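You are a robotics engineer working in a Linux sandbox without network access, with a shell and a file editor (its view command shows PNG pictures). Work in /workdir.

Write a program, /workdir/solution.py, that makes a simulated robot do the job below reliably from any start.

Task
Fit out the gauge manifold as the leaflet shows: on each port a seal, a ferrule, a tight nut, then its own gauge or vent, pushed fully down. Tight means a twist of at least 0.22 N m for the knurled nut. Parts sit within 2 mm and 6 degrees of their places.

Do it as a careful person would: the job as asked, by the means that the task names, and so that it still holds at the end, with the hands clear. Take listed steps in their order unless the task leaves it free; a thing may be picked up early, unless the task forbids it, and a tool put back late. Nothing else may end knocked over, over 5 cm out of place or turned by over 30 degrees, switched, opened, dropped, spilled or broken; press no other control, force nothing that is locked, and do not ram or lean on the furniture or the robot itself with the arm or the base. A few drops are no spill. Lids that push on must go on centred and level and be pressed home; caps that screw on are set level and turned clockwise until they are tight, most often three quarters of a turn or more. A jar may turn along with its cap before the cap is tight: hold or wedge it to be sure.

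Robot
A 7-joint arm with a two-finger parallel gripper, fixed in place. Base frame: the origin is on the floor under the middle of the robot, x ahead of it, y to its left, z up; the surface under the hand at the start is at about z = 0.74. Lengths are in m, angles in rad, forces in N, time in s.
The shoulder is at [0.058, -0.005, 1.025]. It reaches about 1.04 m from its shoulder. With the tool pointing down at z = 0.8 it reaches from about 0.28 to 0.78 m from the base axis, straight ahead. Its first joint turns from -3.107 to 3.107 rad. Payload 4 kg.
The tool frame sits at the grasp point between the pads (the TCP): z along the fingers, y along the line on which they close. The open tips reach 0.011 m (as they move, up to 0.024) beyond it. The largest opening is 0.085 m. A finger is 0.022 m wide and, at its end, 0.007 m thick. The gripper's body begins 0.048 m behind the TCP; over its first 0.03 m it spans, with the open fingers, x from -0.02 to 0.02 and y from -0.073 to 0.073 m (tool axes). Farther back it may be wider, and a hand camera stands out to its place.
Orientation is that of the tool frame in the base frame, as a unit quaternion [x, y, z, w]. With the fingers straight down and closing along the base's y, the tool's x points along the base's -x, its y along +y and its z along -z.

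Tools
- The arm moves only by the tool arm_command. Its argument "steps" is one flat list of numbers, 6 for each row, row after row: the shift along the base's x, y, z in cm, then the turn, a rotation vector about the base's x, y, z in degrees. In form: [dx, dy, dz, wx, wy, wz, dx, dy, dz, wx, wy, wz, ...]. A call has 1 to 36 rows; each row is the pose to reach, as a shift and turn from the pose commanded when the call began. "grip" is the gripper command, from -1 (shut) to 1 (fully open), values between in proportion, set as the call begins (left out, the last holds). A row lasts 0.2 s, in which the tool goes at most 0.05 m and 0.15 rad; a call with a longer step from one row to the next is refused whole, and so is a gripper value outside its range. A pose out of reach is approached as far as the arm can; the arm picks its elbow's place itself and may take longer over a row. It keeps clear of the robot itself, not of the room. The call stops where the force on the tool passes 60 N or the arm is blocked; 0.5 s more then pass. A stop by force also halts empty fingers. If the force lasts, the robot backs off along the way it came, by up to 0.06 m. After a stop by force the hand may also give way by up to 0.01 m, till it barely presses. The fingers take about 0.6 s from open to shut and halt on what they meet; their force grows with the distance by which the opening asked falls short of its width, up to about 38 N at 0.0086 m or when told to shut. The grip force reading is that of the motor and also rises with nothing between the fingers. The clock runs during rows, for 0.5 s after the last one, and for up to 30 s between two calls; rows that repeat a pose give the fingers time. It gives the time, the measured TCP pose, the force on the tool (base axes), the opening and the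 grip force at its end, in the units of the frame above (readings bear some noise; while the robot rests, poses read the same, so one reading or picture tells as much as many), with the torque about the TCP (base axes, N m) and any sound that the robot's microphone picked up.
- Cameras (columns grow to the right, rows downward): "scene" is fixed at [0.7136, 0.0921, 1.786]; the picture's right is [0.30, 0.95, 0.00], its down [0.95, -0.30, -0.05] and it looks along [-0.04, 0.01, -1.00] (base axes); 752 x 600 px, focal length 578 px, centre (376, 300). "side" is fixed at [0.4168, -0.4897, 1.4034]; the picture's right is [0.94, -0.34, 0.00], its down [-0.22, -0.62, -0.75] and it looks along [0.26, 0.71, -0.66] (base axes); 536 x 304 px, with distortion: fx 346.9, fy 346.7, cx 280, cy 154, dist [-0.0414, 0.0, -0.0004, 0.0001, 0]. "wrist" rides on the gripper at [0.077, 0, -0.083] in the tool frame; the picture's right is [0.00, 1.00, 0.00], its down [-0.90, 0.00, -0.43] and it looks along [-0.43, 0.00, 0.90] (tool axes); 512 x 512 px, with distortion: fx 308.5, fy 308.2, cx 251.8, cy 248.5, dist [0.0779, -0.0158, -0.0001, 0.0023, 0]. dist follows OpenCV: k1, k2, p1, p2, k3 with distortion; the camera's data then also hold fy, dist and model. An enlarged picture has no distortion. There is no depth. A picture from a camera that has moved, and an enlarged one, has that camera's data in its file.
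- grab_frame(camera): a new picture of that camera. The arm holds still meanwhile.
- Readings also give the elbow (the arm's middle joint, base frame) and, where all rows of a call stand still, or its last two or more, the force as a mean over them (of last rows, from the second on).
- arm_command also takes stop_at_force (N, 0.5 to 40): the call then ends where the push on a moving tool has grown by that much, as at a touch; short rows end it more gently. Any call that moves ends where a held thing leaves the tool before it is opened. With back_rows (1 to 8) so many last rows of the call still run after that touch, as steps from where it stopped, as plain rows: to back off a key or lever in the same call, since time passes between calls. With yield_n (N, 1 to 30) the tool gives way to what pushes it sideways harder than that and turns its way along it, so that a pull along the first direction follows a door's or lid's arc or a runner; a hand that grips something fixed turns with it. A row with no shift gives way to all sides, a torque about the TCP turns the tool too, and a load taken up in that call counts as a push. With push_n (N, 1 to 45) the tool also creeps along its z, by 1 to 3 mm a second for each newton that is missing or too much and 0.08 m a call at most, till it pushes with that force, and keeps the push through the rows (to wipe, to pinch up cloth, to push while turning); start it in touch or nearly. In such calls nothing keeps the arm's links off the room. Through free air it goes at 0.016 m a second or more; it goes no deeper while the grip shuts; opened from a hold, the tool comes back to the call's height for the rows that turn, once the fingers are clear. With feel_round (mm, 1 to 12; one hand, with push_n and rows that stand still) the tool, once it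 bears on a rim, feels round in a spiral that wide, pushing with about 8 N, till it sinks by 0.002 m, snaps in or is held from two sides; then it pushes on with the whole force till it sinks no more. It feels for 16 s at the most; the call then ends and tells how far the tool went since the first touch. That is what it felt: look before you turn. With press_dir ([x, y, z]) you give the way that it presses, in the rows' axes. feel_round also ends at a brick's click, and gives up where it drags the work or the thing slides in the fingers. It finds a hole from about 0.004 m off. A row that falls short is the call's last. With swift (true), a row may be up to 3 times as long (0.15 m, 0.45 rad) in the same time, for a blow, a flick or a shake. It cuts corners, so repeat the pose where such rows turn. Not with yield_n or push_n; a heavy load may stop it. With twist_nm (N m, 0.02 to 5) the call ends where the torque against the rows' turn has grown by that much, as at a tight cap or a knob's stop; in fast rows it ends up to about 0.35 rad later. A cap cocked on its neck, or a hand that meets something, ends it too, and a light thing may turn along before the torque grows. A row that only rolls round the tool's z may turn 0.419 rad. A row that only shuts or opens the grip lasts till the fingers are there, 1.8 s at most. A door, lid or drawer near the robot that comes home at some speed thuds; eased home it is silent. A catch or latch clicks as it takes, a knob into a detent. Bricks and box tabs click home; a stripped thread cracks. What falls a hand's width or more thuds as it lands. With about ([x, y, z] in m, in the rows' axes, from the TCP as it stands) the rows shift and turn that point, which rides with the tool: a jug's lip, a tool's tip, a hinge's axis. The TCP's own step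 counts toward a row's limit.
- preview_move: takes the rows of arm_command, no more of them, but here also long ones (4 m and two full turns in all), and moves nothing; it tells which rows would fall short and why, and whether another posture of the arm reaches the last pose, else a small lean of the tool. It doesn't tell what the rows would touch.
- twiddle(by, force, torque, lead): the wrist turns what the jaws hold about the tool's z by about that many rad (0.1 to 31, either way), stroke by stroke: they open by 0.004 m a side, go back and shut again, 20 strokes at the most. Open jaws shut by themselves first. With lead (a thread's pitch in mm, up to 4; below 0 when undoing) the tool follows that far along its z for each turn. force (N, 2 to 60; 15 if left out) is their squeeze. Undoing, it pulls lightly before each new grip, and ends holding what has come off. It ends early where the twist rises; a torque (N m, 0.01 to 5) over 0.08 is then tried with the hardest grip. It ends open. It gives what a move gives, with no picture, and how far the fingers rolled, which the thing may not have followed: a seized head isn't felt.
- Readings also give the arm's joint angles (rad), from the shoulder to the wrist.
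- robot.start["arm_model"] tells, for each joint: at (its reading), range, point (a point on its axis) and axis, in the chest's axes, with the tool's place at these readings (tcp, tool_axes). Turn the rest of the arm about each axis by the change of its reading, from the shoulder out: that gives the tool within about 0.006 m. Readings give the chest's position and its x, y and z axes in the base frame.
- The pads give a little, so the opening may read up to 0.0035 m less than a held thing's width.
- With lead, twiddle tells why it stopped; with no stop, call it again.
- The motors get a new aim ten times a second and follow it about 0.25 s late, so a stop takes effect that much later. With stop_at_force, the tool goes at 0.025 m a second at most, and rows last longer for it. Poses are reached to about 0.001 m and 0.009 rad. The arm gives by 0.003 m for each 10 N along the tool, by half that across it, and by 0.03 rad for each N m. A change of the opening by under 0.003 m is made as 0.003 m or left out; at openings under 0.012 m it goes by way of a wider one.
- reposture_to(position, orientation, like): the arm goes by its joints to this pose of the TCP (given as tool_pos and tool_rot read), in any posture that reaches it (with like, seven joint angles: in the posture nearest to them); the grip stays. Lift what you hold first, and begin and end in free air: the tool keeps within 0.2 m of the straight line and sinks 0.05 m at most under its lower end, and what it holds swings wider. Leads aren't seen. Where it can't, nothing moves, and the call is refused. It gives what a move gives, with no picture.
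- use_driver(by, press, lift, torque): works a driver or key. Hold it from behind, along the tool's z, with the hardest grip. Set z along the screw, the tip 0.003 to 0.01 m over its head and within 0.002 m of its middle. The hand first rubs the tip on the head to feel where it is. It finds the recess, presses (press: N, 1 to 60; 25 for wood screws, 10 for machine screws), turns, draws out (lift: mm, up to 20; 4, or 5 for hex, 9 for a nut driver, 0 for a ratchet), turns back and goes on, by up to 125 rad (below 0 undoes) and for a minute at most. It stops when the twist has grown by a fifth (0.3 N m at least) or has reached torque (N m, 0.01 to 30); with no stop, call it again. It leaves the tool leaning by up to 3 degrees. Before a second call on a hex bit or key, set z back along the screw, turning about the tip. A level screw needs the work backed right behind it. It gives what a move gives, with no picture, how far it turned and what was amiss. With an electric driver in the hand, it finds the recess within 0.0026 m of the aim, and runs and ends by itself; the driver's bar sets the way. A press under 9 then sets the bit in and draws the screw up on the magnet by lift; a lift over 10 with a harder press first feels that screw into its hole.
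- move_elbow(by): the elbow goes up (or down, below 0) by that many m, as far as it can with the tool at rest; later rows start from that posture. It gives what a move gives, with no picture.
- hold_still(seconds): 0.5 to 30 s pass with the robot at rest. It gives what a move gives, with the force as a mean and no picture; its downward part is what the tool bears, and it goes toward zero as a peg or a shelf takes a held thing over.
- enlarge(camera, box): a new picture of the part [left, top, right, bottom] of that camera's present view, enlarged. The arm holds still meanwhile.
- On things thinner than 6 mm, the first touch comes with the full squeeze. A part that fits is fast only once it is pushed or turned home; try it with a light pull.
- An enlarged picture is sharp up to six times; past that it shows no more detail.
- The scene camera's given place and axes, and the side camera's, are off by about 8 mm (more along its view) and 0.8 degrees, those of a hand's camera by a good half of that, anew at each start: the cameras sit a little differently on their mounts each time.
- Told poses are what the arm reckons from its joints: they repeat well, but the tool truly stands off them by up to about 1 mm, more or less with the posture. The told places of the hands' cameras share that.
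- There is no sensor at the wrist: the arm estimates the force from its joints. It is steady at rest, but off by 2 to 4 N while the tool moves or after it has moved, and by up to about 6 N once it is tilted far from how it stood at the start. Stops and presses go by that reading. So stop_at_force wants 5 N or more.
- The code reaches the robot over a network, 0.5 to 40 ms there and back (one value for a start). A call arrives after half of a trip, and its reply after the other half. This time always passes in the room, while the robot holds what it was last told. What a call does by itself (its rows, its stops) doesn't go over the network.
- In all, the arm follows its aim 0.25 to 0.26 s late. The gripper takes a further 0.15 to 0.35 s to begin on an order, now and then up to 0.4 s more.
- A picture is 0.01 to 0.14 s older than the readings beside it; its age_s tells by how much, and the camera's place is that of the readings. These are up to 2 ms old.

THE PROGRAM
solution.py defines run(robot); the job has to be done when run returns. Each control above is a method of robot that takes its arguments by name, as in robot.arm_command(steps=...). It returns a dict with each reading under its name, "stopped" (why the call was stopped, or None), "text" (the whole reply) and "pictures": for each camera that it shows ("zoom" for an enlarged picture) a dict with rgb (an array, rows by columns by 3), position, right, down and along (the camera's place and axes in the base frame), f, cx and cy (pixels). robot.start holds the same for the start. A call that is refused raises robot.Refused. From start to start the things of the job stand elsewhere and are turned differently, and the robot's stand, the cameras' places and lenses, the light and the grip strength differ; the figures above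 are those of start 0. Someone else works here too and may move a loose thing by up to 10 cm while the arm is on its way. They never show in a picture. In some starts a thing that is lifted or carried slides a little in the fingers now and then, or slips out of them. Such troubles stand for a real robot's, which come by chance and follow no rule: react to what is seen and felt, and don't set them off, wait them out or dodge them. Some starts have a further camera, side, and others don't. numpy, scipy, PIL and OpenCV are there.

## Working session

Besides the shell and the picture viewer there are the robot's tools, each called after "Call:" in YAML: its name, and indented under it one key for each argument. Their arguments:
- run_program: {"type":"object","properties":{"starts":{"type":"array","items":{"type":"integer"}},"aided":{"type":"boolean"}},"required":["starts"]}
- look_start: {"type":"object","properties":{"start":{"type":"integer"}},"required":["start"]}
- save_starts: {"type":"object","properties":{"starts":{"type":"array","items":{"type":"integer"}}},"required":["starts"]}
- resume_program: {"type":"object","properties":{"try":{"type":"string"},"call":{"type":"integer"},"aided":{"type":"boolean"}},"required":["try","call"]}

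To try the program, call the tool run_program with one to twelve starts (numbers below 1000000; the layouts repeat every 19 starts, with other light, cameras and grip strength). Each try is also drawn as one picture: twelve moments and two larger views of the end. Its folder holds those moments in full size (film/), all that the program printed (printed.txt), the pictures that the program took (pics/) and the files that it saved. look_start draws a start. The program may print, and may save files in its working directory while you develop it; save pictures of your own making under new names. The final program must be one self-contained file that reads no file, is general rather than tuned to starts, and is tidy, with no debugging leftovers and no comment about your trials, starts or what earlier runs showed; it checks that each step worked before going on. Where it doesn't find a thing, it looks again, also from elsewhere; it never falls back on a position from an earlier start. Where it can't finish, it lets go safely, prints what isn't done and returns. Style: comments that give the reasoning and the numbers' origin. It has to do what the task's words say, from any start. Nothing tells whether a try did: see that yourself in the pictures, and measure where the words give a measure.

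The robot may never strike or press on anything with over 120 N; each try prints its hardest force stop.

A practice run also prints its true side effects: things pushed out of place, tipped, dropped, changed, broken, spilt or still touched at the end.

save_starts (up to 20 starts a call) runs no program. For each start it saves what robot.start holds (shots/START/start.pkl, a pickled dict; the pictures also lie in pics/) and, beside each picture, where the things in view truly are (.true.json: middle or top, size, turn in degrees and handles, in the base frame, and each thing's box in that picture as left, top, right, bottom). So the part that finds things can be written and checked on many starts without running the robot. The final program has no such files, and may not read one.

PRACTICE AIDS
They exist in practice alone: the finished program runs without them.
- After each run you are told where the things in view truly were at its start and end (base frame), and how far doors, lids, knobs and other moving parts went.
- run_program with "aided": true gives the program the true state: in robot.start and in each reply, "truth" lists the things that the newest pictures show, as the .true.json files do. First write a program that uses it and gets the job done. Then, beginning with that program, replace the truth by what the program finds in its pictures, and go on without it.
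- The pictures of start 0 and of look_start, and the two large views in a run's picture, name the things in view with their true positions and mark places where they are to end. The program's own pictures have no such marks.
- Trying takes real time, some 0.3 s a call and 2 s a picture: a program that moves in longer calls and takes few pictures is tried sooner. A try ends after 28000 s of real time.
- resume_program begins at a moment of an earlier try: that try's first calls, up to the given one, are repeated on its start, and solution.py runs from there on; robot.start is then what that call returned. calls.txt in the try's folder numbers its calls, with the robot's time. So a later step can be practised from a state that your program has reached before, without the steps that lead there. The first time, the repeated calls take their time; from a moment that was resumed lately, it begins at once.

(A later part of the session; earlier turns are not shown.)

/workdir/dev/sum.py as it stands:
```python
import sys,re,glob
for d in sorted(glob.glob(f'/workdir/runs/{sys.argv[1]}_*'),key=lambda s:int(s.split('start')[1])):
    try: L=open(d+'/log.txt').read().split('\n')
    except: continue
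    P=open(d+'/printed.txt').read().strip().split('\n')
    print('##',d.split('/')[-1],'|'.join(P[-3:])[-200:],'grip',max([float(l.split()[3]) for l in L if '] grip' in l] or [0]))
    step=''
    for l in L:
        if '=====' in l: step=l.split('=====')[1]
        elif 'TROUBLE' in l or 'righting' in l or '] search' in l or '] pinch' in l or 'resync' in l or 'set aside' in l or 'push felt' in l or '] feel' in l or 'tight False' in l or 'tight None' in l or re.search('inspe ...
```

Call:
run_program:
  starts: [61,67,68,70,72,73,74,88,90,59,58,94]
  aided: true

```text
start 61: the program ran to its end; ended at 936 s after 478 calls; force stops 0; side effects: none; picture: runs/039_start61/film.png
truly, at the start (base frame, m): rubber seal middle [0.579, -0.179, 0.757], turned -79.0 degrees; brass ferrule middle [0.411, 0.183, 0.745], turned 1.0 degrees; thermal gauge middle [0.39, 0.252, 0.794], turned -89.0 degrees; rubber seal middle [0.568, -0.12, 0.757], turned -79.0 degrees; brass ferrule middle [0.688, 0.05, 0.745], turned -10.0 degrees; thermocouple gauge middle [0.471, 0.528, 0.793], turned 74.0 degrees; rubber seal middle [0.52, -0.19, 0.757], turned -79.0 degrees; brass ferrule middle [0.354, 0.002, 0.745], turned -81.0 degrees; cold cathode gauge middle [0.56, 0.429, 0.795], turned 167.0 degrees; rubber seal middle [0.509, -0.131, 0.757], turned -79.0 degrees; brass ferrule middle [0.436, 0.056, 0.745], turned -11.0 degrees; vent fitting middle [0.491, 0.051, 0.786], turned -114.0 degrees; knurled nut middle [0.424, -0.111, 0.749], turned -78.0 degrees; knurled nut middle [0.682, -0.07, 0.749], turned -85.0 degrees; knurled nut middle [0.489, 0.174, 0.749], turned 139.0 degrees; knurled nut middle [0.479, -0.036, 0.749], turned -76.0 degrees
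truly, at the end (base frame, m): brass ferrule middle [0.585, 0.07, 0.817], turned 1.0 degrees; thermal gauge middle [0.585, 0.23, 0.85], turned -109.0 degrees; brass ferrule middle [0.585, -0.01, 0.817], turned -21.0 degrees; thermocouple gauge middle [0.585, 0.15, 0.849], turned 84.0 degrees; brass ferrule middle [0.585, 0.15, 0.817], turned -70.0 degrees; cold cathode gauge middle [0.585, 0.07, 0.851], turned 166.0 degrees; brass ferrule middle [0.585, 0.23, 0.817], turned -10.0 degrees; vent fitting middle [0.585, -0.01, 0.842], turned -114.0 degrees; knurled nut middle [0.585, 0.23, 0.817], turned -59.0 degrees; knurled nut middle [0.585, 0.07, 0.817], turned -38.0 degrees; knurled nut middle [0.585, -0.01, 0.817], turned 157.0 degrees; knurled nut middle [0.585, 0.15, 0.817], turned -53.0 degrees; leaflet middle [0.844, 0.127, 0.873], turned -89.0 degrees; gauge holder middle [0.535, 0.346, 0.754], turned -89.0 degrees; seal board middle [0.545, -0.156, 0.747], turned -79.0 degrees
calls 478 wall 1079

start 67: the program ran to its end; ended at 981 s after 487 calls; force stops 0; side effects: none; picture: runs/039_start67/film.png
truly, at the start (base frame, m): rubber seal middle [0.674, -0.267, 0.757], turned -77.0 degrees; brass ferrule middle [0.53, 0.326, 0.745], turned 81.0 degrees; thermal gauge middle [0.758, 0.216, 0.794], turned 149.0 degrees; rubber seal middle [0.66, -0.209, 0.757], turned -77.0 degrees; brass ferrule middle [0.596, 0.065, 0.745], turned 21.0 degrees; thermocouple gauge middle [0.476, 0.046, 0.793], turned 165.0 degrees; rubber seal middle [0.616, -0.281, 0.757], turned -77.0 degrees; brass ferrule middle [0.77, 0.057, 0.745], turned -173.0 degrees; cold cathode gauge middle [0.56, 0.138, 0.795], turned 76.0 degrees; rubber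 seal middle [0.602, -0.223, 0.757], turned -77.0 degrees; brass ferrule middle [0.821, 0.427, 0.745], turned -154.0 degrees; vent fitting middle [0.821, 0.364, 0.786], turned 72.0 degrees; knurled nut middle [0.548, -0.07, 0.749], turned 34.0 degrees; knurled nut middle [0.582, 0.238, 0.749], turned -29.0 degrees; knurled nut middle [0.805, -0.32, 0.749], turned 141.0 degrees; knurled nut middle [0.497, -0.186, 0.749], turned 109.0 degrees
truly, at the end (base frame, m): brass ferrule middle [0.685, 0.1, 0.817], turned 81.0 degrees; thermal gauge middle [0.685, 0.18, 0.85], turned 154.0 degrees; brass ferrule middle [0.685, 0.02, 0.817], turned 30.0 degrees; thermocouple gauge middle [0.685, 0.1, 0.849], turned -155.0 degrees; brass ferrule middle [0.685, -0.06, 0.817], turned 177.0 degrees; cold cathode gauge middle [0.685, 0.02, 0.851], turned 56.0 degrees; brass ferrule middle [0.685, 0.18, 0.817], turned 146.0 degrees; vent fitting middle [0.685, -0.06, 0.842], turned 82.0 degrees; knurled nut middle [0.685, 0.02, 0.817], turned 16.0 degrees; knurled nut middle [0.685, -0.06, 0.817], turned -51.0 degrees; knurled nut middle [0.685, 0.18, 0.817], turned 124.0 degrees; knurled nut middle [0.685, 0.1, 0.817], turned 116.0 degrees; leaflet middle [0.932, 0.039, 0.873], turned -96.0 degrees; seal board middle [0.638, -0.245, 0.747], turned -77.0 degrees
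calls 487 wall 1134

start 68: the program ran to its end; ended at 911 s after 455 calls; force stops 0; side effects: none; picture: runs/039_start68/film.png
truly, at the start (base frame, m): rubber seal middle [0.642, -0.217, 0.757], turned -93.0 degrees; brass ferrule middle [0.629, 0.117, 0.745], turned -102.0 degrees; thermal gauge middle [0.659, 0.309, 0.794], turned 102.0 degrees; rubber seal middle [0.644, -0.157, 0.757], turned -93.0 degrees; brass ferrule middle [0.489, 0.114, 0.745], turned 121.0 degrees; thermocouple gauge middle [0.489, 0.478, 0.793], turned 53.0 degrees; rubber seal middle [0.582, -0.214, 0.757], turned -93.0 degrees; brass ferrule middle [0.396, 0.302, 0.745], turned 70.0 degrees; cold cathode gauge middle [0.458, 0.312, 0.795], turned -94.0 degrees; rubber seal middle [0.585, -0.154, 0.757], turned -93.0 degrees; brass ferrule middle [0.466, -0.004, 0.745], turned 132.0 degrees; vent fitting middle [0.785, 0.376, 0.786], turned 1.0 degrees; knurled nut middle [0.52, -0.074, 0.749], turned -10.0 degrees; knurled nut middle [0.564, 0.292, 0.749], turned 34.0 degrees; knurled nut middle [0.481, 0.246, 0.749], turned -174.0 degrees; knurled nut middle [0.481, -0.185, 0.749], turned -20.0 degrees
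truly, at the end (base frame, m): rubber seal middle [0.585, 0.23, 0.81], turned -76.0 degrees; brass ferrule middle [0.585, 0.15, 0.817], turned -104.0 degrees; thermal gauge middle [0.585, 0.23, 0.85], turned 96.0 degrees; rubber seal middle [0.585, 0.069, 0.81], turned -83.0 degrees; brass ferrule middle [0.585, -0.01, 0.817], turned 123.0 degrees; thermocouple gauge middle [0.585, 0.15, 0.849], turned 63.0 degrees; rubber seal middle [0.585, 0.15, 0.81], turned -88.0 degrees; brass ferrule middle [0.585, 0.23, 0.817], turned -61.0 degrees; cold cathode gauge middle [0.585, 0.07, 0.851], turned -94.0 degrees; rubber seal middle [0.585, -0.011, 0.81], turned -86.0 degrees; brass ferrule middle [0.585, 0.07, 0.817], turned 132.0 degrees; vent fitting middle [0.585, -0.01, 0.842], turned -4.0 degrees; knurled nut middle [0.585, -0.01, 0.817], turned -28.0 degrees; knurled nut middle [0.585, 0.23, 0.817], turned -62.0 degrees; knurled nut middle [0.585, 0.15, 0.817], turned -177.0 degrees; knurled nut middle [0.585, 0.07, 0.817], turned -34.0 degrees
calls 455 wall 1078

start 70: the program ran to its end; ended at 956 s after 468 calls; force stops 0; side effects: none; picture: runs/039_start70/film.png
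truly, at the start (base frame, m): rubber seal middle [0.734, -0.182, 0.757], turned -113.0 degrees; brass ferrule middle [0.585, 0.008, 0.745], turned -151.0 degrees; thermal gauge middle [0.589, 0.123, 0.794], turned 118.0 degrees; rubber seal middle [0.758, -0.127, 0.757], turned -113.0 degrees; brass ferrule middle [0.773, 0.216, 0.745], turned -120.0 degrees; thermocouple gauge middle [0.571, 0.254, 0.793], turned 16.0 degrees; rubber seal middle [0.679, -0.159, 0.757], turned -113.0 degrees; brass ferrule middle [0.526, 0.128, 0.745], turned -133.0 degrees; cold cathode gauge middle [0.776, 0.462, 0.795], turned -6.0 degrees; rubber seal middle [0.702, -0.104, 0.757], turned -113.0 degrees; brass ferrule middle [0.549, 0.479, 0.745], turned -141.0 degrees; vent fitting middle [0.576, 0.41, 0.786], turned 172.0 degrees; knurled nut middle [0.767, 0.321, 0.749], turned 138.0 degrees; knurled nut middle [0.771, 0.005, 0.749], turned -141.0 degrees; knurled nut middle [0.56, -0.064, 0.749], turned -141.0 degrees; knurled nut middle [0.75, 0.11, 0.749], turned -48.0 degrees
truly, at the end (base frame, m): brass ferrule middle [0.685, 0.04, 0.817], turned -152.0 degrees; thermal gauge middle [0.685, 0.28, 0.85], turned 122.0 degrees; brass ferrule middle [0.685, 0.12, 0.817], turned -120.0 degrees; thermocouple gauge middle [0.685, 0.2, 0.849], turned 5.0 degrees; brass ferrule middle [0.685, 0.2, 0.817], turned -133.0 degrees; cold cathode gauge middle [0.685, 0.12, 0.851], turned 14.0 degrees; brass ferrule middle [0.685, 0.28, 0.817], turned -179.0 degrees; vent fitting middle [0.685, 0.04, 0.842], turned 169.0 degrees; knurled nut middle [0.685, 0.2, 0.817], turned 143.0 degrees; knurled nut middle [0.685, 0.04, 0.817], turned -110.0 degrees; knurled nut middle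 [0.685, 0.12, 0.817], turned -145.0 degrees; knurled nut middle [0.685, 0.28, 0.817], turned -83.0 degrees; leaflet middle [0.937, 0.227, 0.873], turned -86.0 degrees; seal board middle [0.719, -0.142, 0.747], turned -113.0 degrees; gauge holder middle [0.689, 0.445, 0.754], turned -83.0 degrees
calls 468 wall 1119

start 72: the program ran to its end; ended at 957 s after 624 calls; force stops 0; side effects: none; picture: runs/039_start72/film.png
truly, at the start (base frame, m): rubber seal middle [0.727, -0.2, 0.757], turned -99.0 degrees; brass ferrule middle [0.55, -0.07, 0.745], turned -33.0 degrees; thermal gauge middle [0.64, 0.527, 0.794], turned -82.0 degrees; rubber seal middle [0.736, -0.141, 0.757], turned -99.0 degrees; brass ferrule middle [0.563, 0.079, 0.745], turned -140.0 degrees; thermocouple gauge middle [0.576, 0.234, 0.793], turned -18.0 degrees; rubber seal middle [0.668, -0.191, 0.757], turned -99.0 degrees; brass ferrule middle [0.766, 0.221, 0.745], turned 42.0 degrees; cold cathode gauge middle [0.755, 0.302, 0.795], turned -104.0 degrees; rubber seal middle [0.677, -0.132, 0.757], turned -99.0 degrees; brass ferrule middle [0.483, 0.323, 0.745], turned -24.0 degrees; vent fitting middle [0.495, 0.424, 0.786], turned 6.0 degrees; knurled nut middle [0.461, -0.043, 0.749], turned 99.0 degrees; knurled nut middle [0.633, 0.099, 0.749], turned -66.0 degrees; knurled nut middle [0.553, -0.154, 0.749], turned 163.0 degrees; knurled nut middle [0.566, 0.001, 0.749], turned -30.0 degrees
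truly, at the end (base frame, m): brass ferrule middle [0.685, -0.01, 0.817], turned -32.0 degrees; thermal gauge middle [0.64, 0.527, 0.794], turned -82.0 degrees; brass ferrule middle [0.685, 0.07, 0.817], turned -138.0 degrees; thermocouple gauge middle [0.685, 0.15, 0.849], turned -28.0 degrees; brass ferrule middle [0.766, 0.221, 0.745], turned 42.0 degrees; cold cathode gauge middle [0.685, 0.07, 0.851], turned -104.0 degrees; rubber seal middle [0.653, 0.132, 0.753], turned 77.0 degrees; brass ferrule middle [0.685, 0.15, 0.817], turned -25.0 degrees; vent fitting middle [0.685, -0.01, 0.842], turned 6.0 degrees; knurled nut middle [0.461, -0.043, 0.749], turned 99.0 degrees; knurled nut middle [0.685, 0.15, 0.817], turned -68.0 degrees; knurled nut middle [0.685, 0.07, 0.817], turned 165.0 degrees; knurled nut middle [0.685, -0.01, 0.817], turned -42.0 degrees; leaflet middle [0.917, 0.014, 0.873], turned -93.0 degrees; seal board middle [0.702, -0.166, 0.747], turned -99.0 degrees; gauge holder middle [0.695, 0.41, 0.754], turned -90.0 degrees
Not done on port 4 from the end cap: seal, ferrule, nut, tightening, thermal gauge
calls 624 wall 1149

start 73: the program ran to its end; ended at 956 s after 487 calls; force stops 0; side effects: none; picture: runs/039_start73/film.png
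truly, at the start (base frame, m): rubber seal middle [0.665, -0.076, 0.757], turned -58.0 degrees; brass ferrule middle [0.416, 0.224, 0.745], turned 170.0 degrees; thermal gauge middle [0.473, 0.514, 0.794], turned -101.0 degrees; rubber seal middle [0.633, -0.025, 0.757], turned -58.0 degrees; brass ferrule middle [0.684, 0.231, 0.745], turned 63.0 degrees; thermocouple gauge middle [0.544, 0.392, 0.793], turned 31.0 degrees; rubber seal middle [0.614, -0.108, 0.757], turned -58.0 degrees; brass ferrule middle [0.572, 0.231, 0.745], turned 33.0 degrees; cold cathode gauge middle [0.531, 0.313, 0.795], turned 143.0 degrees; rubber seal middle [0.582, -0.057, 0.757], turned -58.0 degrees; brass ferrule middle [0.464, 0.267, 0.745], turned 166.0 degrees; vent fitting middle [0.591, 0.636, 0.786], turned -7.0 degrees; knurled nut middle [0.484, 0.087, 0.749], turned 70.0 degrees; knurled nut middle [0.549, 0.148, 0.749], turned -99.0 degrees; knurled nut middle [0.468, -0.142, 0.749], turned -74.0 degrees; knurled nut middle [0.501, -0.05, 0.749], turned 3.0 degrees
truly, at the end (base frame, m): rubber seal middle [0.635, 0.17, 0.81], turned -59.0 degrees; brass ferrule middle [0.635, 0.33, 0.817], turned 170.0 degrees; thermal gauge middle [0.635, 0.33, 0.85], turned -101.0 degrees; rubber seal middle [0.635, 0.33, 0.81], turned -65.0 degrees; brass ferrule middle [0.635, 0.09, 0.817], turned 64.0 degrees; thermocouple gauge middle [0.635, 0.25, 0.849], turned 5.0 degrees; rubber seal middle [0.635, 0.25, 0.81], turned -56.0 degrees; brass ferrule middle [0.635, 0.17, 0.817], turned 53.0 degrees; cold cathode gauge middle [0.635, 0.17, 0.851], turned 142.0 degrees; rubber seal middle [0.635, 0.09, 0.81], turned -66.0 degrees; brass ferrule middle [0.635, 0.25, 0.817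], turned 136.0 degrees; vent fitting middle [0.635, 0.09, 0.842], turned -7.0 degrees; knurled nut middle [0.635, 0.25, 0.817], turned 42.0 degrees; knurled nut middle [0.635, 0.09, 0.817], turned -169.0 degrees; knurled nut middle [0.635, 0.33, 0.817], turned -88.0 degrees; knurled nut middle [0.635, 0.17, 0.817], turned -7.0 degrees
calls 487 wall 1112

start 74: the program ran to its end; ended at 966 s after 495 calls; force stops 0; side effects: none; picture: runs/039_start74/film.png
truly, at the start (base frame, m): rubber seal middle [0.617, -0.231, 0.757], turned -76.0 degrees; brass ferrule middle [0.533, 0.052, 0.745], turned -138.0 degrees; thermal gauge middle [0.483, 0.49, 0.794], turned 121.0 degrees; rubber seal middle [0.603, -0.173, 0.757], turned -76.0 degrees; brass ferrule middle [0.678, 0.031, 0.745], turned -115.0 degrees; thermocouple gauge middle [0.667, 0.264, 0.793], turned 170.0 degrees; rubber seal middle [0.559, -0.245, 0.757], turned -76.0 degrees; brass ferrule middle [0.651, 0.107, 0.745], turned -83.0 degrees; cold cathode gauge middle [0.386, 0.378, 0.795], turned 75.0 degrees; rubber seal middle [0.545, -0.187, 0.757], turned -76.0 degrees; brass ferrule middle [0.444, -0.05, 0.745], turned -47.0 degrees; vent fitting middle [0.442, 0.145, 0.786], turned -105.0 degrees; knurled nut middle [0.407, -0.122, 0.749], turned -1.0 degrees; knurled nut middle [0.675, 0.201, 0.749], turned 51.0 degrees; knurled nut middle [0.76, -0.244, 0.749], turned 58.0 degrees; knurled nut middle [0.502, -0.322, 0.749], turned 78.0 degrees
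truly, at the end (base frame, m): brass ferrule middle [0.585, -0.06, 0.817], turned -138.0 degrees; thermal gauge middle [0.585, 0.18, 0.85], turned 124.0 degrees; brass ferrule middle [0.585, 0.02, 0.817], turned -134.0 degrees; thermocouple gauge middle [0.585, 0.1, 0.849], turned 159.0 degrees; brass ferrule middle [0.585, 0.18, 0.817], turned -84.0 degrees; cold cathode gauge middle [0.585, 0.02, 0.851], turned 58.0 degrees; brass ferrule middle [0.585, 0.1, 0.817], turned -46.0 degrees; vent fitting middle [0.585, -0.06, 0.842], turned -106.0 degrees; knurled nut middle [0.585, 0.18, 0.817], turned 7.0 degrees; knurled nut middle [0.585, -0.06, 0.817], turned 6.0 degrees; knurled nut middle [0.585, 0.1, 0.817], turned 59.0 degrees; knurled nut middle [0.585, 0.02, 0.817], turned 85.0 degrees; leaflet middle [0.835, 0.15, 0.873], turned -94.0 degrees; gauge holder middle [0.595, 0.36, 0.754], turned -90.0 degrees
calls 495 wall 1146

start 88: the program ran to its end; ended at 996 s after 492 calls; force stops 0; side effects: none; picture: runs/039_start88/film.png
truly, at the start (base frame, m): rubber seal middle [0.729, -0.082, 0.757], turned -74.0 degrees; brass ferrule middle [0.543, 0.226, 0.745], turned -26.0 degrees; thermal gauge middle [0.398, 0.524, 0.76], turned -121.0 degrees; rubber seal middle [0.712, -0.024, 0.757], turned -74.0 degrees; brass ferrule middle [0.695, 0.172, 0.745], turned 153.0 degrees; thermocouple gauge middle [0.373, 0.459, 0.793], turned -63.0 degrees; rubber seal middle [0.671, -0.098, 0.757], turned -74.0 degrees; brass ferrule middle [0.667, 0.41, 0.745], turned 112.0 degrees; cold cathode gauge middle [0.476, 0.417, 0.765], turned -116.0 degrees; rubber seal middle [0.655, -0.04, 0.757], turned -74.0 degrees; brass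 ferrule middle [0.455, 0.185, 0.745], turned 35.0 degrees; vent fitting middle [0.344, 0.621, 0.754], turned -162.0 degrees; knurled nut middle [0.517, 0.043, 0.749], turned -105.0 degrees; knurled nut middle [0.411, 0.349, 0.749], turned -148.0 degrees; knurled nut middle [0.651, 0.093, 0.749], turned -177.0 degrees; knurled nut middle [0.436, -0.048, 0.749], turned -61.0 degrees
truly, at the end (base frame, m): brass ferrule middle [0.585, 0.38, 0.817], turned -5.0 degrees; thermal gauge middle [0.585, 0.38, 0.85], turned 96.0 degrees; brass ferrule middle [0.585, 0.14, 0.817], turned 142.0 degrees; thermocouple gauge middle [0.585, 0.3, 0.849], turned -98.0 degrees; brass ferrule middle [0.585, 0.3, 0.817], turned 110.0 degrees; cold cathode gauge middle [0.585, 0.22, 0.851], turned -97.0 degrees; brass ferrule middle [0.586, 0.22, 0.817], turned 35.0 degrees; vent fitting middle [0.585, 0.14, 0.842], turned 114.0 degrees; knurled nut middle [0.585, 0.22, 0.817], turned -115.0 degrees; knurled nut middle [0.585, 0.14, 0.817], turned -162.0 degrees; knurled nut middle [0.585, 0.38, 0.817], turned -46.0 degrees; knurled nut middle [0.585, 0.3, 0.817], turned -102.0 degrees; seal board middle [0.692, -0.061, 0.747], turned -74.0 degrees; leaflet middle [0.841, 0.347, 0.873], turned -91.0 degrees
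calls 492 wall 1154

start 90: the program ran to its end; ended at 2147 s after 2854 calls; force stops 0; side effects: none; picture: runs/039_start90/film.png
truly, at the start (base frame, m): rubber seal middle [0.627, -0.187, 0.757], turned -93.0 degrees; brass ferrule middle [0.568, 0.089, 0.745], turned 124.0 degrees; thermal gauge middle [0.545, 0.254, 0.794], turned -43.0 degrees; rubber seal middle [0.63, -0.127, 0.757], turned -93.0 degrees; brass ferrule middle [0.519, 0.056, 0.745], turned 5.0 degrees; thermocouple gauge middle [0.558, 0.423, 0.793], turned -57.0 degrees; rubber seal middle [0.567, -0.184, 0.757], turned -93.0 degrees; brass ferrule middle [0.581, 0.349, 0.745], turned -104.0 degrees; cold cathode gauge middle [0.749, 0.149, 0.795], turned -83.0 degrees; rubber seal middle [0.57, -0.124, 0.757], turned -93.0 degrees; brass ferrule middle [0.854, 0.237, 0.745], turned -164.0 degrees; vent fitting middle [0.639, 0.261, 0.786], turned 131.0 degrees; knurled nut middle [0.493, -0.151, 0.749], turned 15.0 degrees; knurled nut middle [0.47, -0.275, 0.749], turned 122.0 degrees; knurled nut middle [0.75, -0.144, 0.749], turned 36.0 degrees; knurled nut middle [0.561, -0.261, 0.749], turned -123.0 degrees
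truly, at the end (base frame, m): rubber seal middle [0.546, 0.323, 0.742], turned -15.0 degrees; brass ferrule middle [0.568, 0.089, 0.745], turned 124.0 degrees; thermal gauge middle [0.545, 0.254, 0.794], turned -43.0 degrees; rubber seal middle [0.505, 0.361, 0.742], turned -76.0 degrees; brass ferrule middle [0.519, 0.056, 0.745], turned 5.0 degrees; thermocouple gauge middle [0.558, 0.423, 0.793], turned -57.0 degrees; rubber seal middle [0.556, -0.174, 0.757], turned -109.0 degrees; brass ferrule middle [0.581, 0.349, 0.745], turned -104.0 degrees; cold cathode gauge middle [0.749, 0.149, 0.795], turned -83.0 degrees; rubber seal middle [0.586, 0.198, 0.742], turned -155.0 degrees; brass ferrule middle [0.854, 0.237, 0.745], turned -164.0 degrees; vent fitting middle [0.639, 0.261, 0.786], turned 131.0 degrees; knurled nut middle [0.493, -0.151, 0.749], turned 15.0 degrees; knurled nut middle [0.47, -0.275, 0.749], turned 122.0 degrees; knurled nut middle [0.75, -0.144, 0.749], turned 36.0 degrees; knurled nut middle [0.561, -0.261, 0.749], turned -123.0 degrees
Not done on port 1 from the end cap: seal, ferrule, nut, tightening, vent fitting
Not done on port 2 from the end cap: seal, ferrule, nut, tightening, cold cathode gauge
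Not done on port 3 from the end cap: seal, ferrule, nut, tightening, thermocouple gauge
Not done on port 4 from the end cap: seal, ferrule, nut, tightening, thermal gauge
calls 2854 wall 2606

start 59: the program ran to its end; ended at 1374 s after 730 calls; force stops 2, the hardest at 60 N; side effects: none; picture: runs/039_start59/film.png
truly, at the start (base frame, m): rubber seal middle [0.702, -0.128, 0.757], turned -98.0 degrees; brass ferrule middle [0.421, 0.264, 0.745], turned 147.0 degrees; thermal gauge middle [0.691, 0.646, 0.794], turned 3.0 degrees; rubber seal middle [0.711, -0.068, 0.757], turned -98.0 degrees; brass ferrule middle [0.572, -0.065, 0.745], turned 161.0 degrees; thermocouple gauge middle [0.518, 0.265, 0.793], turned 33.0 degrees; rubber seal middle [0.643, -0.12, 0.757], turned -98.0 degrees; brass ferrule middle [0.468, 0.203, 0.745], turned 25.0 degrees; cold cathode gauge middle [0.808, 0.632, 0.795], turned 106.0 degrees; rubber seal middle [0.651, -0.06, 0.757], turned -98.0 degrees; brass ferrule middle [0.553, 0.413, 0.745], turned 172.0 degrees; vent fitting middle [0.542, 0.216, 0.754], turned 111.0 degrees; knurled nut middle [0.58, 0.026, 0.749], turned 101.0 degrees; knurled nut middle [0.726, 0.014, 0.749], turned 23.0 degrees; knurled nut middle [0.495, 0.12, 0.749], turned 173.0 degrees; knurled nut middle [0.542, -0.195, 0.749], turned 93.0 degrees
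truly, at the end (base frame, m): brass ferrule middle [0.635, 0.25, 0.817], turned 147.0 degrees; thermal gauge middle [0.635, 0.329, 0.85], turned 44.0 degrees; brass ferrule middle [0.636, 0.33, 0.817], turned -94.0 degrees; thermocouple gauge middle [0.635, 0.25, 0.849], turned 53.0 degrees; brass ferrule middle [0.636, 0.17, 0.817], turned 25.0 degrees; cold cathode gauge middle [0.635, 0.17, 0.851], turned 156.0 degrees; brass ferrule middle [0.635, 0.09, 0.817], turned 171.0 degrees; vent fitting middle [0.635, 0.09, 0.842], turned 71.0 degrees; knurled nut middle [0.635, 0.09, 0.817], turned 79.0 degrees; knurled nut middle [0.635, 0.17, 0.817], turned -8.0 degrees; knurled nut middle [0.635, 0.25, 0.817], turned 172.0 degrees; knurled nut middle [0.635, 0.33, 0.817], turned 72.0 degrees; seal board middle [0.678, -0.091, 0.747], turned -97.0 degrees; leaflet middle [0.881, 0.272, 0.873], turned -89.0 degrees
calls 730 wall 1539

start 58: the program ran to its end; ended at 932 s after 469 calls; force stops 0; side effects: none; picture: runs/039_start58/film.png
truly, at the start (base frame, m): rubber seal middle [0.644, -0.122, 0.757], turned -124.0 degrees; brass ferrule middle [0.633, 0.076, 0.745], turned -145.0 degrees; thermal gauge middle [0.671, 0.284, 0.794], turned 43.0 degrees; rubber seal middle [0.678, -0.073, 0.757], turned -124.0 degrees; brass ferrule middle [0.687, 0.142, 0.745], turned -100.0 degrees; thermocouple gauge middle [0.766, 0.567, 0.793], turned 91.0 degrees; rubber seal middle [0.595, -0.089, 0.757], turned -124.0 degrees; brass ferrule middle [0.452, 0.607, 0.745], turned 88.0 degrees; cold cathode gauge middle [0.625, 0.462, 0.795], turned -105.0 degrees; rubber seal middle [0.629, -0.039, 0.757], turned -124.0 degrees; brass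 ferrule middle [0.418, 0.119, 0.745], turned -125.0 degrees; vent fitting middle [0.402, 0.415, 0.786], turned 146.0 degrees; knurled nut middle [0.473, 0.449, 0.749], turned -63.0 degrees; knurled nut middle [0.496, 0.269, 0.749], turned -69.0 degrees; knurled nut middle [0.459, -0.074, 0.749], turned -170.0 degrees; knurled nut middle [0.423, 0.013, 0.749], turned 77.0 degrees
truly, at the end (base frame, m): brass ferrule middle [0.585, 0.22, 0.817], turned -145.0 degrees; thermal gauge middle [0.585, 0.38, 0.85], turned 43.0 degrees; brass ferrule middle [0.585, 0.14, 0.817], turned -101.0 degrees; thermocouple gauge middle [0.585, 0.3, 0.849], turned 40.0 degrees; brass ferrule middle [0.585, 0.3, 0.817], turned 87.0 degrees; cold cathode gauge middle [0.585, 0.22, 0.851], turned -106.0 degrees; brass ferrule middle [0.585, 0.38, 0.817], turned -127.0 degrees; vent fitting middle [0.585, 0.14, 0.842], turned 133.0 degrees; knurled nut middle [0.585, 0.22, 0.817], turned -60.0 degrees; knurled nut middle [0.585, 0.14, 0.817], turned -55.0 degrees; knurled nut middle [0.585, 0.38, 0.817], turned 159.0 degrees; knurled nut middle [0.585, 0.3, 0.817], turned 110.0 degrees; leaflet middle [0.853, 0.21, 0.873], turned -98.0 degrees; gauge holder middle [0.595, 0.56, 0.754], turned -90.0 degrees
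calls 469 wall 1106

start 94: the program ran to its end; ended at 984 s after 483 calls; force stops 0; side effects: none; picture: runs/039_start94/film.png
truly, at the start (base frame, m): rubber seal middle [0.701, -0.187, 0.757], turned -102.0 degrees; brass ferrule middle [0.516, 0.282, 0.745], turned 55.0 degrees; thermal gauge middle [0.877, 0.398, 0.794], turned 172.0 degrees; rubber seal middle [0.713, -0.128, 0.757], turned -102.0 degrees; brass ferrule middle [0.473, 0.199, 0.745], turned 87.0 degrees; thermocouple gauge middle [0.717, 0.548, 0.793], turned -31.0 degrees; rubber seal middle [0.643, -0.175, 0.757], turned -102.0 degrees; brass ferrule middle [0.484, 0.392, 0.745], turned 139.0 degrees; cold cathode gauge middle [0.564, 0.197, 0.795], turned -106.0 degrees; rubber seal middle [0.655, -0.116, 0.757], turned -102.0 degrees; brass ferrule middle [0.805, 0.418, 0.745], turned 121.0 degrees; vent fitting middle [0.722, 0.137, 0.786], turned -58.0 degrees; knurled nut middle [0.579, 0.106, 0.749], turned 151.0 degrees; knurled nut middle [0.791, -0.284, 0.749], turned 144.0 degrees; knurled nut middle [0.567, -0.132, 0.749], turned 129.0 degrees; knurled nut middle [0.507, 0.058, 0.749], turned 46.0 degrees
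truly, at the end (base frame, m): brass ferrule middle [0.685, 0.15, 0.817], turned 56.0 degrees; thermal gauge middle [0.685, 0.23, 0.85], turned 130.0 degrees; brass ferrule middle [0.685, 0.07, 0.817], turned 75.0 degrees; thermocouple gauge middle [0.685, 0.15, 0.849], turned -97.0 degrees; brass ferrule middle [0.685, -0.01, 0.817], turned 127.0 degrees; cold cathode gauge middle [0.685, 0.07, 0.851], turned -117.0 degrees; brass ferrule middle [0.685, 0.23, 0.817], turned 90.0 degrees; vent fitting middle [0.685, -0.01, 0.842], turned -53.0 degrees; knurled nut middle [0.685, 0.15, 0.817], turned 112.0 degrees; knurled nut middle [0.685, 0.23, 0.817], turned 135.0 degrees; knurled nut middle [0.685, 0.07, 0.817], turned 120.0 degrees; knurled nut middle [0.685, -0.01, 0.817], turned 26.0 degrees; gauge holder middle [0.695, 0.41, 0.754], turned -90.0 degrees; leaflet middle [0.963, 0.116, 0.873], turned -105.0 degrees
calls 483 wall 1143
```

```bash
cd /workdir; ls; ls dev dev/src; wc -l dev/src/*.py solution.py; ls runs | tail -20; cp -r dev/src dev/src_039
```

```text
dev
pics
runs
shots
solution.py
start0
v
dev:
b.sh
ba0.py
base0.py
base1.py
build.sh
cal.pkl
calls.py
cat.py
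drops.py
ds.py
e1.py
e2.py
e3.py
e4.py
e5.py
e6.py
e7.py
e8.py
e9.py
ed.py
fixed.pkl
hand.py
holds.py
lg.sh
lib.py
mont.py
prof.py
q.py
r.sh
src
src_026
src_029
src_034
src_035
src_036
src_038
strays.pkl
sum.py
t1.py
t10.py
t11.py
t12.py
t13.py
t14.py
t15.py
t16.py
t17.py
t18.py
t19.py
t2.py
t20.py
t21.py
t22.py
t23.py
t24.py
t25.py
t3.py
t4.py
t5.py
t6.py
t7.py
t8.py
t9.py
vis0.py

dev/src:
a_head.py
b_vision.py
c_world.py
d_arm.py
e_plan.py
f_job.py
rec.py
x1.py
x10.py
x11.py
x2.py
x3.py
x4.py
x5.py
x6.py
x7.py
x8.py
x9.py
   225 dev/src/a_head.py
   391 dev/src/b_vision.py
   225 dev/src/c_world.py
   199 dev/src/d_arm.py
   151 dev/src/e_plan.py
   706 dev/src/f_job.py
    64 dev/src/rec.py
    16 dev/src/x1.py
    35 dev/src/x10.py
    15 dev/src/x11.py
     2 dev/src/x2.py
    26 dev/src/x3.py
    10 dev/src/x4.py
    31 dev/src/x5.py
    12 dev/src/x6.py
    16 dev/src/x7.py
    17 dev/src/x8.py
     8 dev/src/x9.py
  1961 solution.py
  4110 total
038_start62
038_start63
038_start64
038_start65
038_start66
038_start69
038_start71
038_start75
039_start58
039_start59
039_start61
039_start67
039_start68
039_start70
039_start72
039_start73
039_start74
039_start88
039_start90
039_start94
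```

```bash
cd /workdir; python3 dev/sum.py 039 | grep -v righting | cut -c1-260 | head -120
```

```text
## 039_start58 calls 469 wall 1106 grip 42.5
    [44] search [] []
## 039_start59 calls 730 wall 1539 grip 40.8
    [42] search [] []
    seal 1 [65] TROUBLE the fingers missed the seal
    seal 2 [93] TROUBLE stopped in row 8: the held thing left the tool; the commanded pose is now the measured one
    seal 2 [98] inspect seal None
    seal 2 [142] search [] []
    seal 2 [150] TROUBLE the fingers missed the seal
    seal 2 [160] pinch 0.0125 41.1 [-1.2 -2.5  6. ]
    seal 2 [171] inspect seal None
    seal 2 [222] search [] [('seal', array([0.4446, 0.494 , 0.742 ]))]
    seal 2 [228] pinch 0.0019 35.4 [ 0.4 -1.6  8.7]
    seal 2 [246] TROUBLE the fingers missed the seal
    seal 2 [256] pinch 0.0125 40.9 [ 0.1 -1.   8.2]
    seal 2 [272] TROUBLE stopped in row 9: the held thing left the tool; the commanded pose is now the measured one
    seal 3 [311] inspect seal None
    seal 3 [313] inspect seal None
    seal 3 [315] search [] []
    ferrule 1 [359] TROUBLE stopped in row 8: the held thing left the tool; the commanded pose is now the measured one
    ferrule 3 [402] pinch 0.0275 40.8 [-0.9  1.2  1.5]
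    thermal gauge 3 [708] push felt -1.135 None
## 039_start61 calls 478 wall 1079 grip 20.2
    [44] search [] []
    ferrule 2 [150] TROUBLE the ferrule does not lie as it seemed to
## 039_start67 calls 487 wall 1134 grip 25.7
    [53] search ['thermocouple gauge'] []
## 039_start68 calls 455 wall 1078 grip 42.9
    [30] search [] []
## 039_start70 calls 468 wall 1119 grip 38.9
    [30] search [] []
    ferrule 1 [123] TROUBLE stopped in row 9: the held thing left the tool; the commanded pose is now the measured one
## 039_start72 Not done on port 4 from the end cap: seal, ferrule, nut, tightening, thermal gauge|calls 624 wall 1149 grip 40.6
    [53] search [] []
    seal 3 [123] inspect seal None
    seal 3 [125] inspect seal None
    seal 3 [182] search [] [('seal', array([0.6482, 0.5513, 0.742 ]))]
    seal 3 [184] TROUBLE there is no seal where one seemed to be
    seal 3 [188] inspect seal None
    seal 3 [236] search ['seal'] []
    seal 3 [236] TROUBLE no loose seal is to be seen
    seal 3 [240] inspect seal None
    seal 3 [294] search [] [('seal', array([0.6486, 0.5495, 0.742 ]))]
    seal 3 [296] TROUBLE there is no seal where one seemed to be
    seal 3 [300] inspect seal None
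    seal 3 [352] search ['seal'] []
    seal 3 [352] TROUBLE no loose seal is to be seen
## 039_start73 calls 487 wall 1112 grip 25.2
    [62] search [] []
## 039_start74 calls 495 wall 1146 grip 40.5
    [49] search [] []
    cold cathode gauge 1 [443] TROUBLE stopped in row 8: the held thing left the tool; the commanded pose is now the measured one
    cold cathode gauge 1 [448] inspect cold cathode gauge None
    cold cathode gauge 1 [454] search [] []
## 039_start88 calls 492 wall 1154 grip 29.7
    [41] search [] []
    nut 1 [238] TROUBLE stopped in row 9: the held thing left the tool; the commanded pose is now the measured one
    vent fitting 0 [457] set aside vent fitting [0.3439 0.6222 0.7533] [0.4634 0.2811 0.7485] True
## 039_start90 Not done on port 3 from the end cap: seal, ferrule, nut, tightening, thermocouple gauge|Not done on port 4 from the end cap: seal, ferrule, nut, tightening, thermal gauge|calls 2854 wall 2606 grip 0
    [96] search [] [('seal', array([ 0.633 , -0.1312,  0.742 ])), ('seal', array([ 0.5796, -0.1222,  0.742 ])), ('
    seal 0 [102] pinch 0.0132 21.9 [ 0.2 -0.4  3.3]
    seal 0 [117] pinch 0.0128 21 [-0.3  0.4  3.4]
    seal 0 [132] pinch 0.0132 21.8 [-1.2  0.3  4.3]
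    seal 0 [143] TROUBLE there is no room to take the fallen seal
    seal 0 [147] inspect seal None
    seal 0 [203] search [] [('seal', array([ 0.5476, -0.1684,  0.742 ]))]
    seal 0 [205] TROUBLE there is no room to take the fallen seal
    seal 0 [209] inspect seal None
    seal 0 [268] search [] [('seal', array([ 0.5483, -0.1675,  0.742 ]))]
    seal 0 [270] TROUBLE there is no room to take the fallen seal
    seal 0 [274] inspect seal None
    seal 0 [330] search [] [('seal', array([ 0.5585, -0.1691,  0.742 ]))]
    seal 0 [332] TROUBLE there is no room to take the fallen seal
    seal 0 [336] inspect seal None
    seal 0 [394] search [] [('seal', array([ 0.5583, -0.1688,  0.742 ]))]
    seal 0 [396] TROUBLE there is no room to take the fallen seal
    seal 0 [400] inspect seal None
    seal 0 [454] search [] [('seal', array([ 0.5586, -0.169 ,  0.742 ]))]
    seal 0 [456] TROUBLE there is no room to take the fallen seal
    seal 0 [460] inspect seal None
    seal 0 [518] search [] [('seal', array([ 0.5585, -0.1691,  0.742 ]))]
    seal 0 [520] TROUBLE there is no room to take the fallen seal
    seal 0 [524] inspect seal None
    seal 0 [584] search [] [('seal', array([ 0.5587, -0.1693,  0.742 ]))]
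    seal 0 [586] TROUBLE there is no room to take the fallen seal
    seal 0 [590] inspect seal None
    seal 0 [645] search [] [('seal', array([ 0.5584, -0.1694,  0.742 ]))]
    seal 0 [647] TROUBLE there is no room to take the fallen seal
    seal 1 [651] inspect seal None
    seal 1 [705] search [] [('seal', array([ 0.5482, -0.1675,  0.742 ]))]
    seal 1 [707] TROUBLE there is no room to take the fallen seal
    seal 1 [711] inspect seal None
    seal 1 [764] search [] [('seal', array([ 0.5583, -0.1693,  0.742 ]))]
    seal 1 [766] TROUBLE there is no room to take the fallen seal
    seal 1 [770] inspect seal None
    seal 1 [826] search [] [('seal', array([ 0.5583, -0.1689,  0.742 ]))]
    seal 1 [828] TROUBLE there is no room to take the fallen seal
    seal 1 [832] inspect seal None
    seal 1 [885] search [] [('seal', array([ 0.5585, -0.1689,  0.742 ]))]
    seal 1 [887] TROUBLE there is no room to take the fallen seal
    seal 1 [891] inspect seal None
    seal 1 [949] search [] [('seal', array([ 0.5586, -0.1691,  0.742 ]))]
    seal 1 [951] TROUBLE there is no room to take the fallen seal
    seal 1 [955] inspect seal None
    seal 1 [1009] search [] [('seal', array([ 0.5482, -0.1676,  0.742 ]))]
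    seal 1 [1011] TROUBLE there is no room to take the fallen seal
    seal 1 [1015] inspect seal None
    seal 1 [1072] search [] [('seal', array([ 0.5586, -0.1688,  0.742 ]))]
    seal 1 [1074] TROUBLE there is no room to take the fallen seal
    seal 1 [1078] inspect seal None
    seal 1 [1134] search [] [('seal', array([ 0.5586, -0.1687,  0.742 ]))]
    seal 1 [1136] TROUBLE there is no room to take the fallen seal
    seal 1 [1140] inspect seal None
    seal 1 [1196] search [] [('seal', array([ 0.5583, -0.1692,  0.742 ]))]
    seal 1 [1198] TROUBLE there is no room to take the fallen seal
    seal 1 [1202] inspect seal None
    seal 1 [1254] search [] [('seal', array([ 0.5478, -0.1674,  0.742 ]))]
    seal 1 [1256] TROUBLE there is no room to take the fallen seal
    seal 1 [1260] inspect seal None
    seal 1 [1319] search [] [('seal', array([ 0.5586, -0.1687,  0.742 ]))]
```

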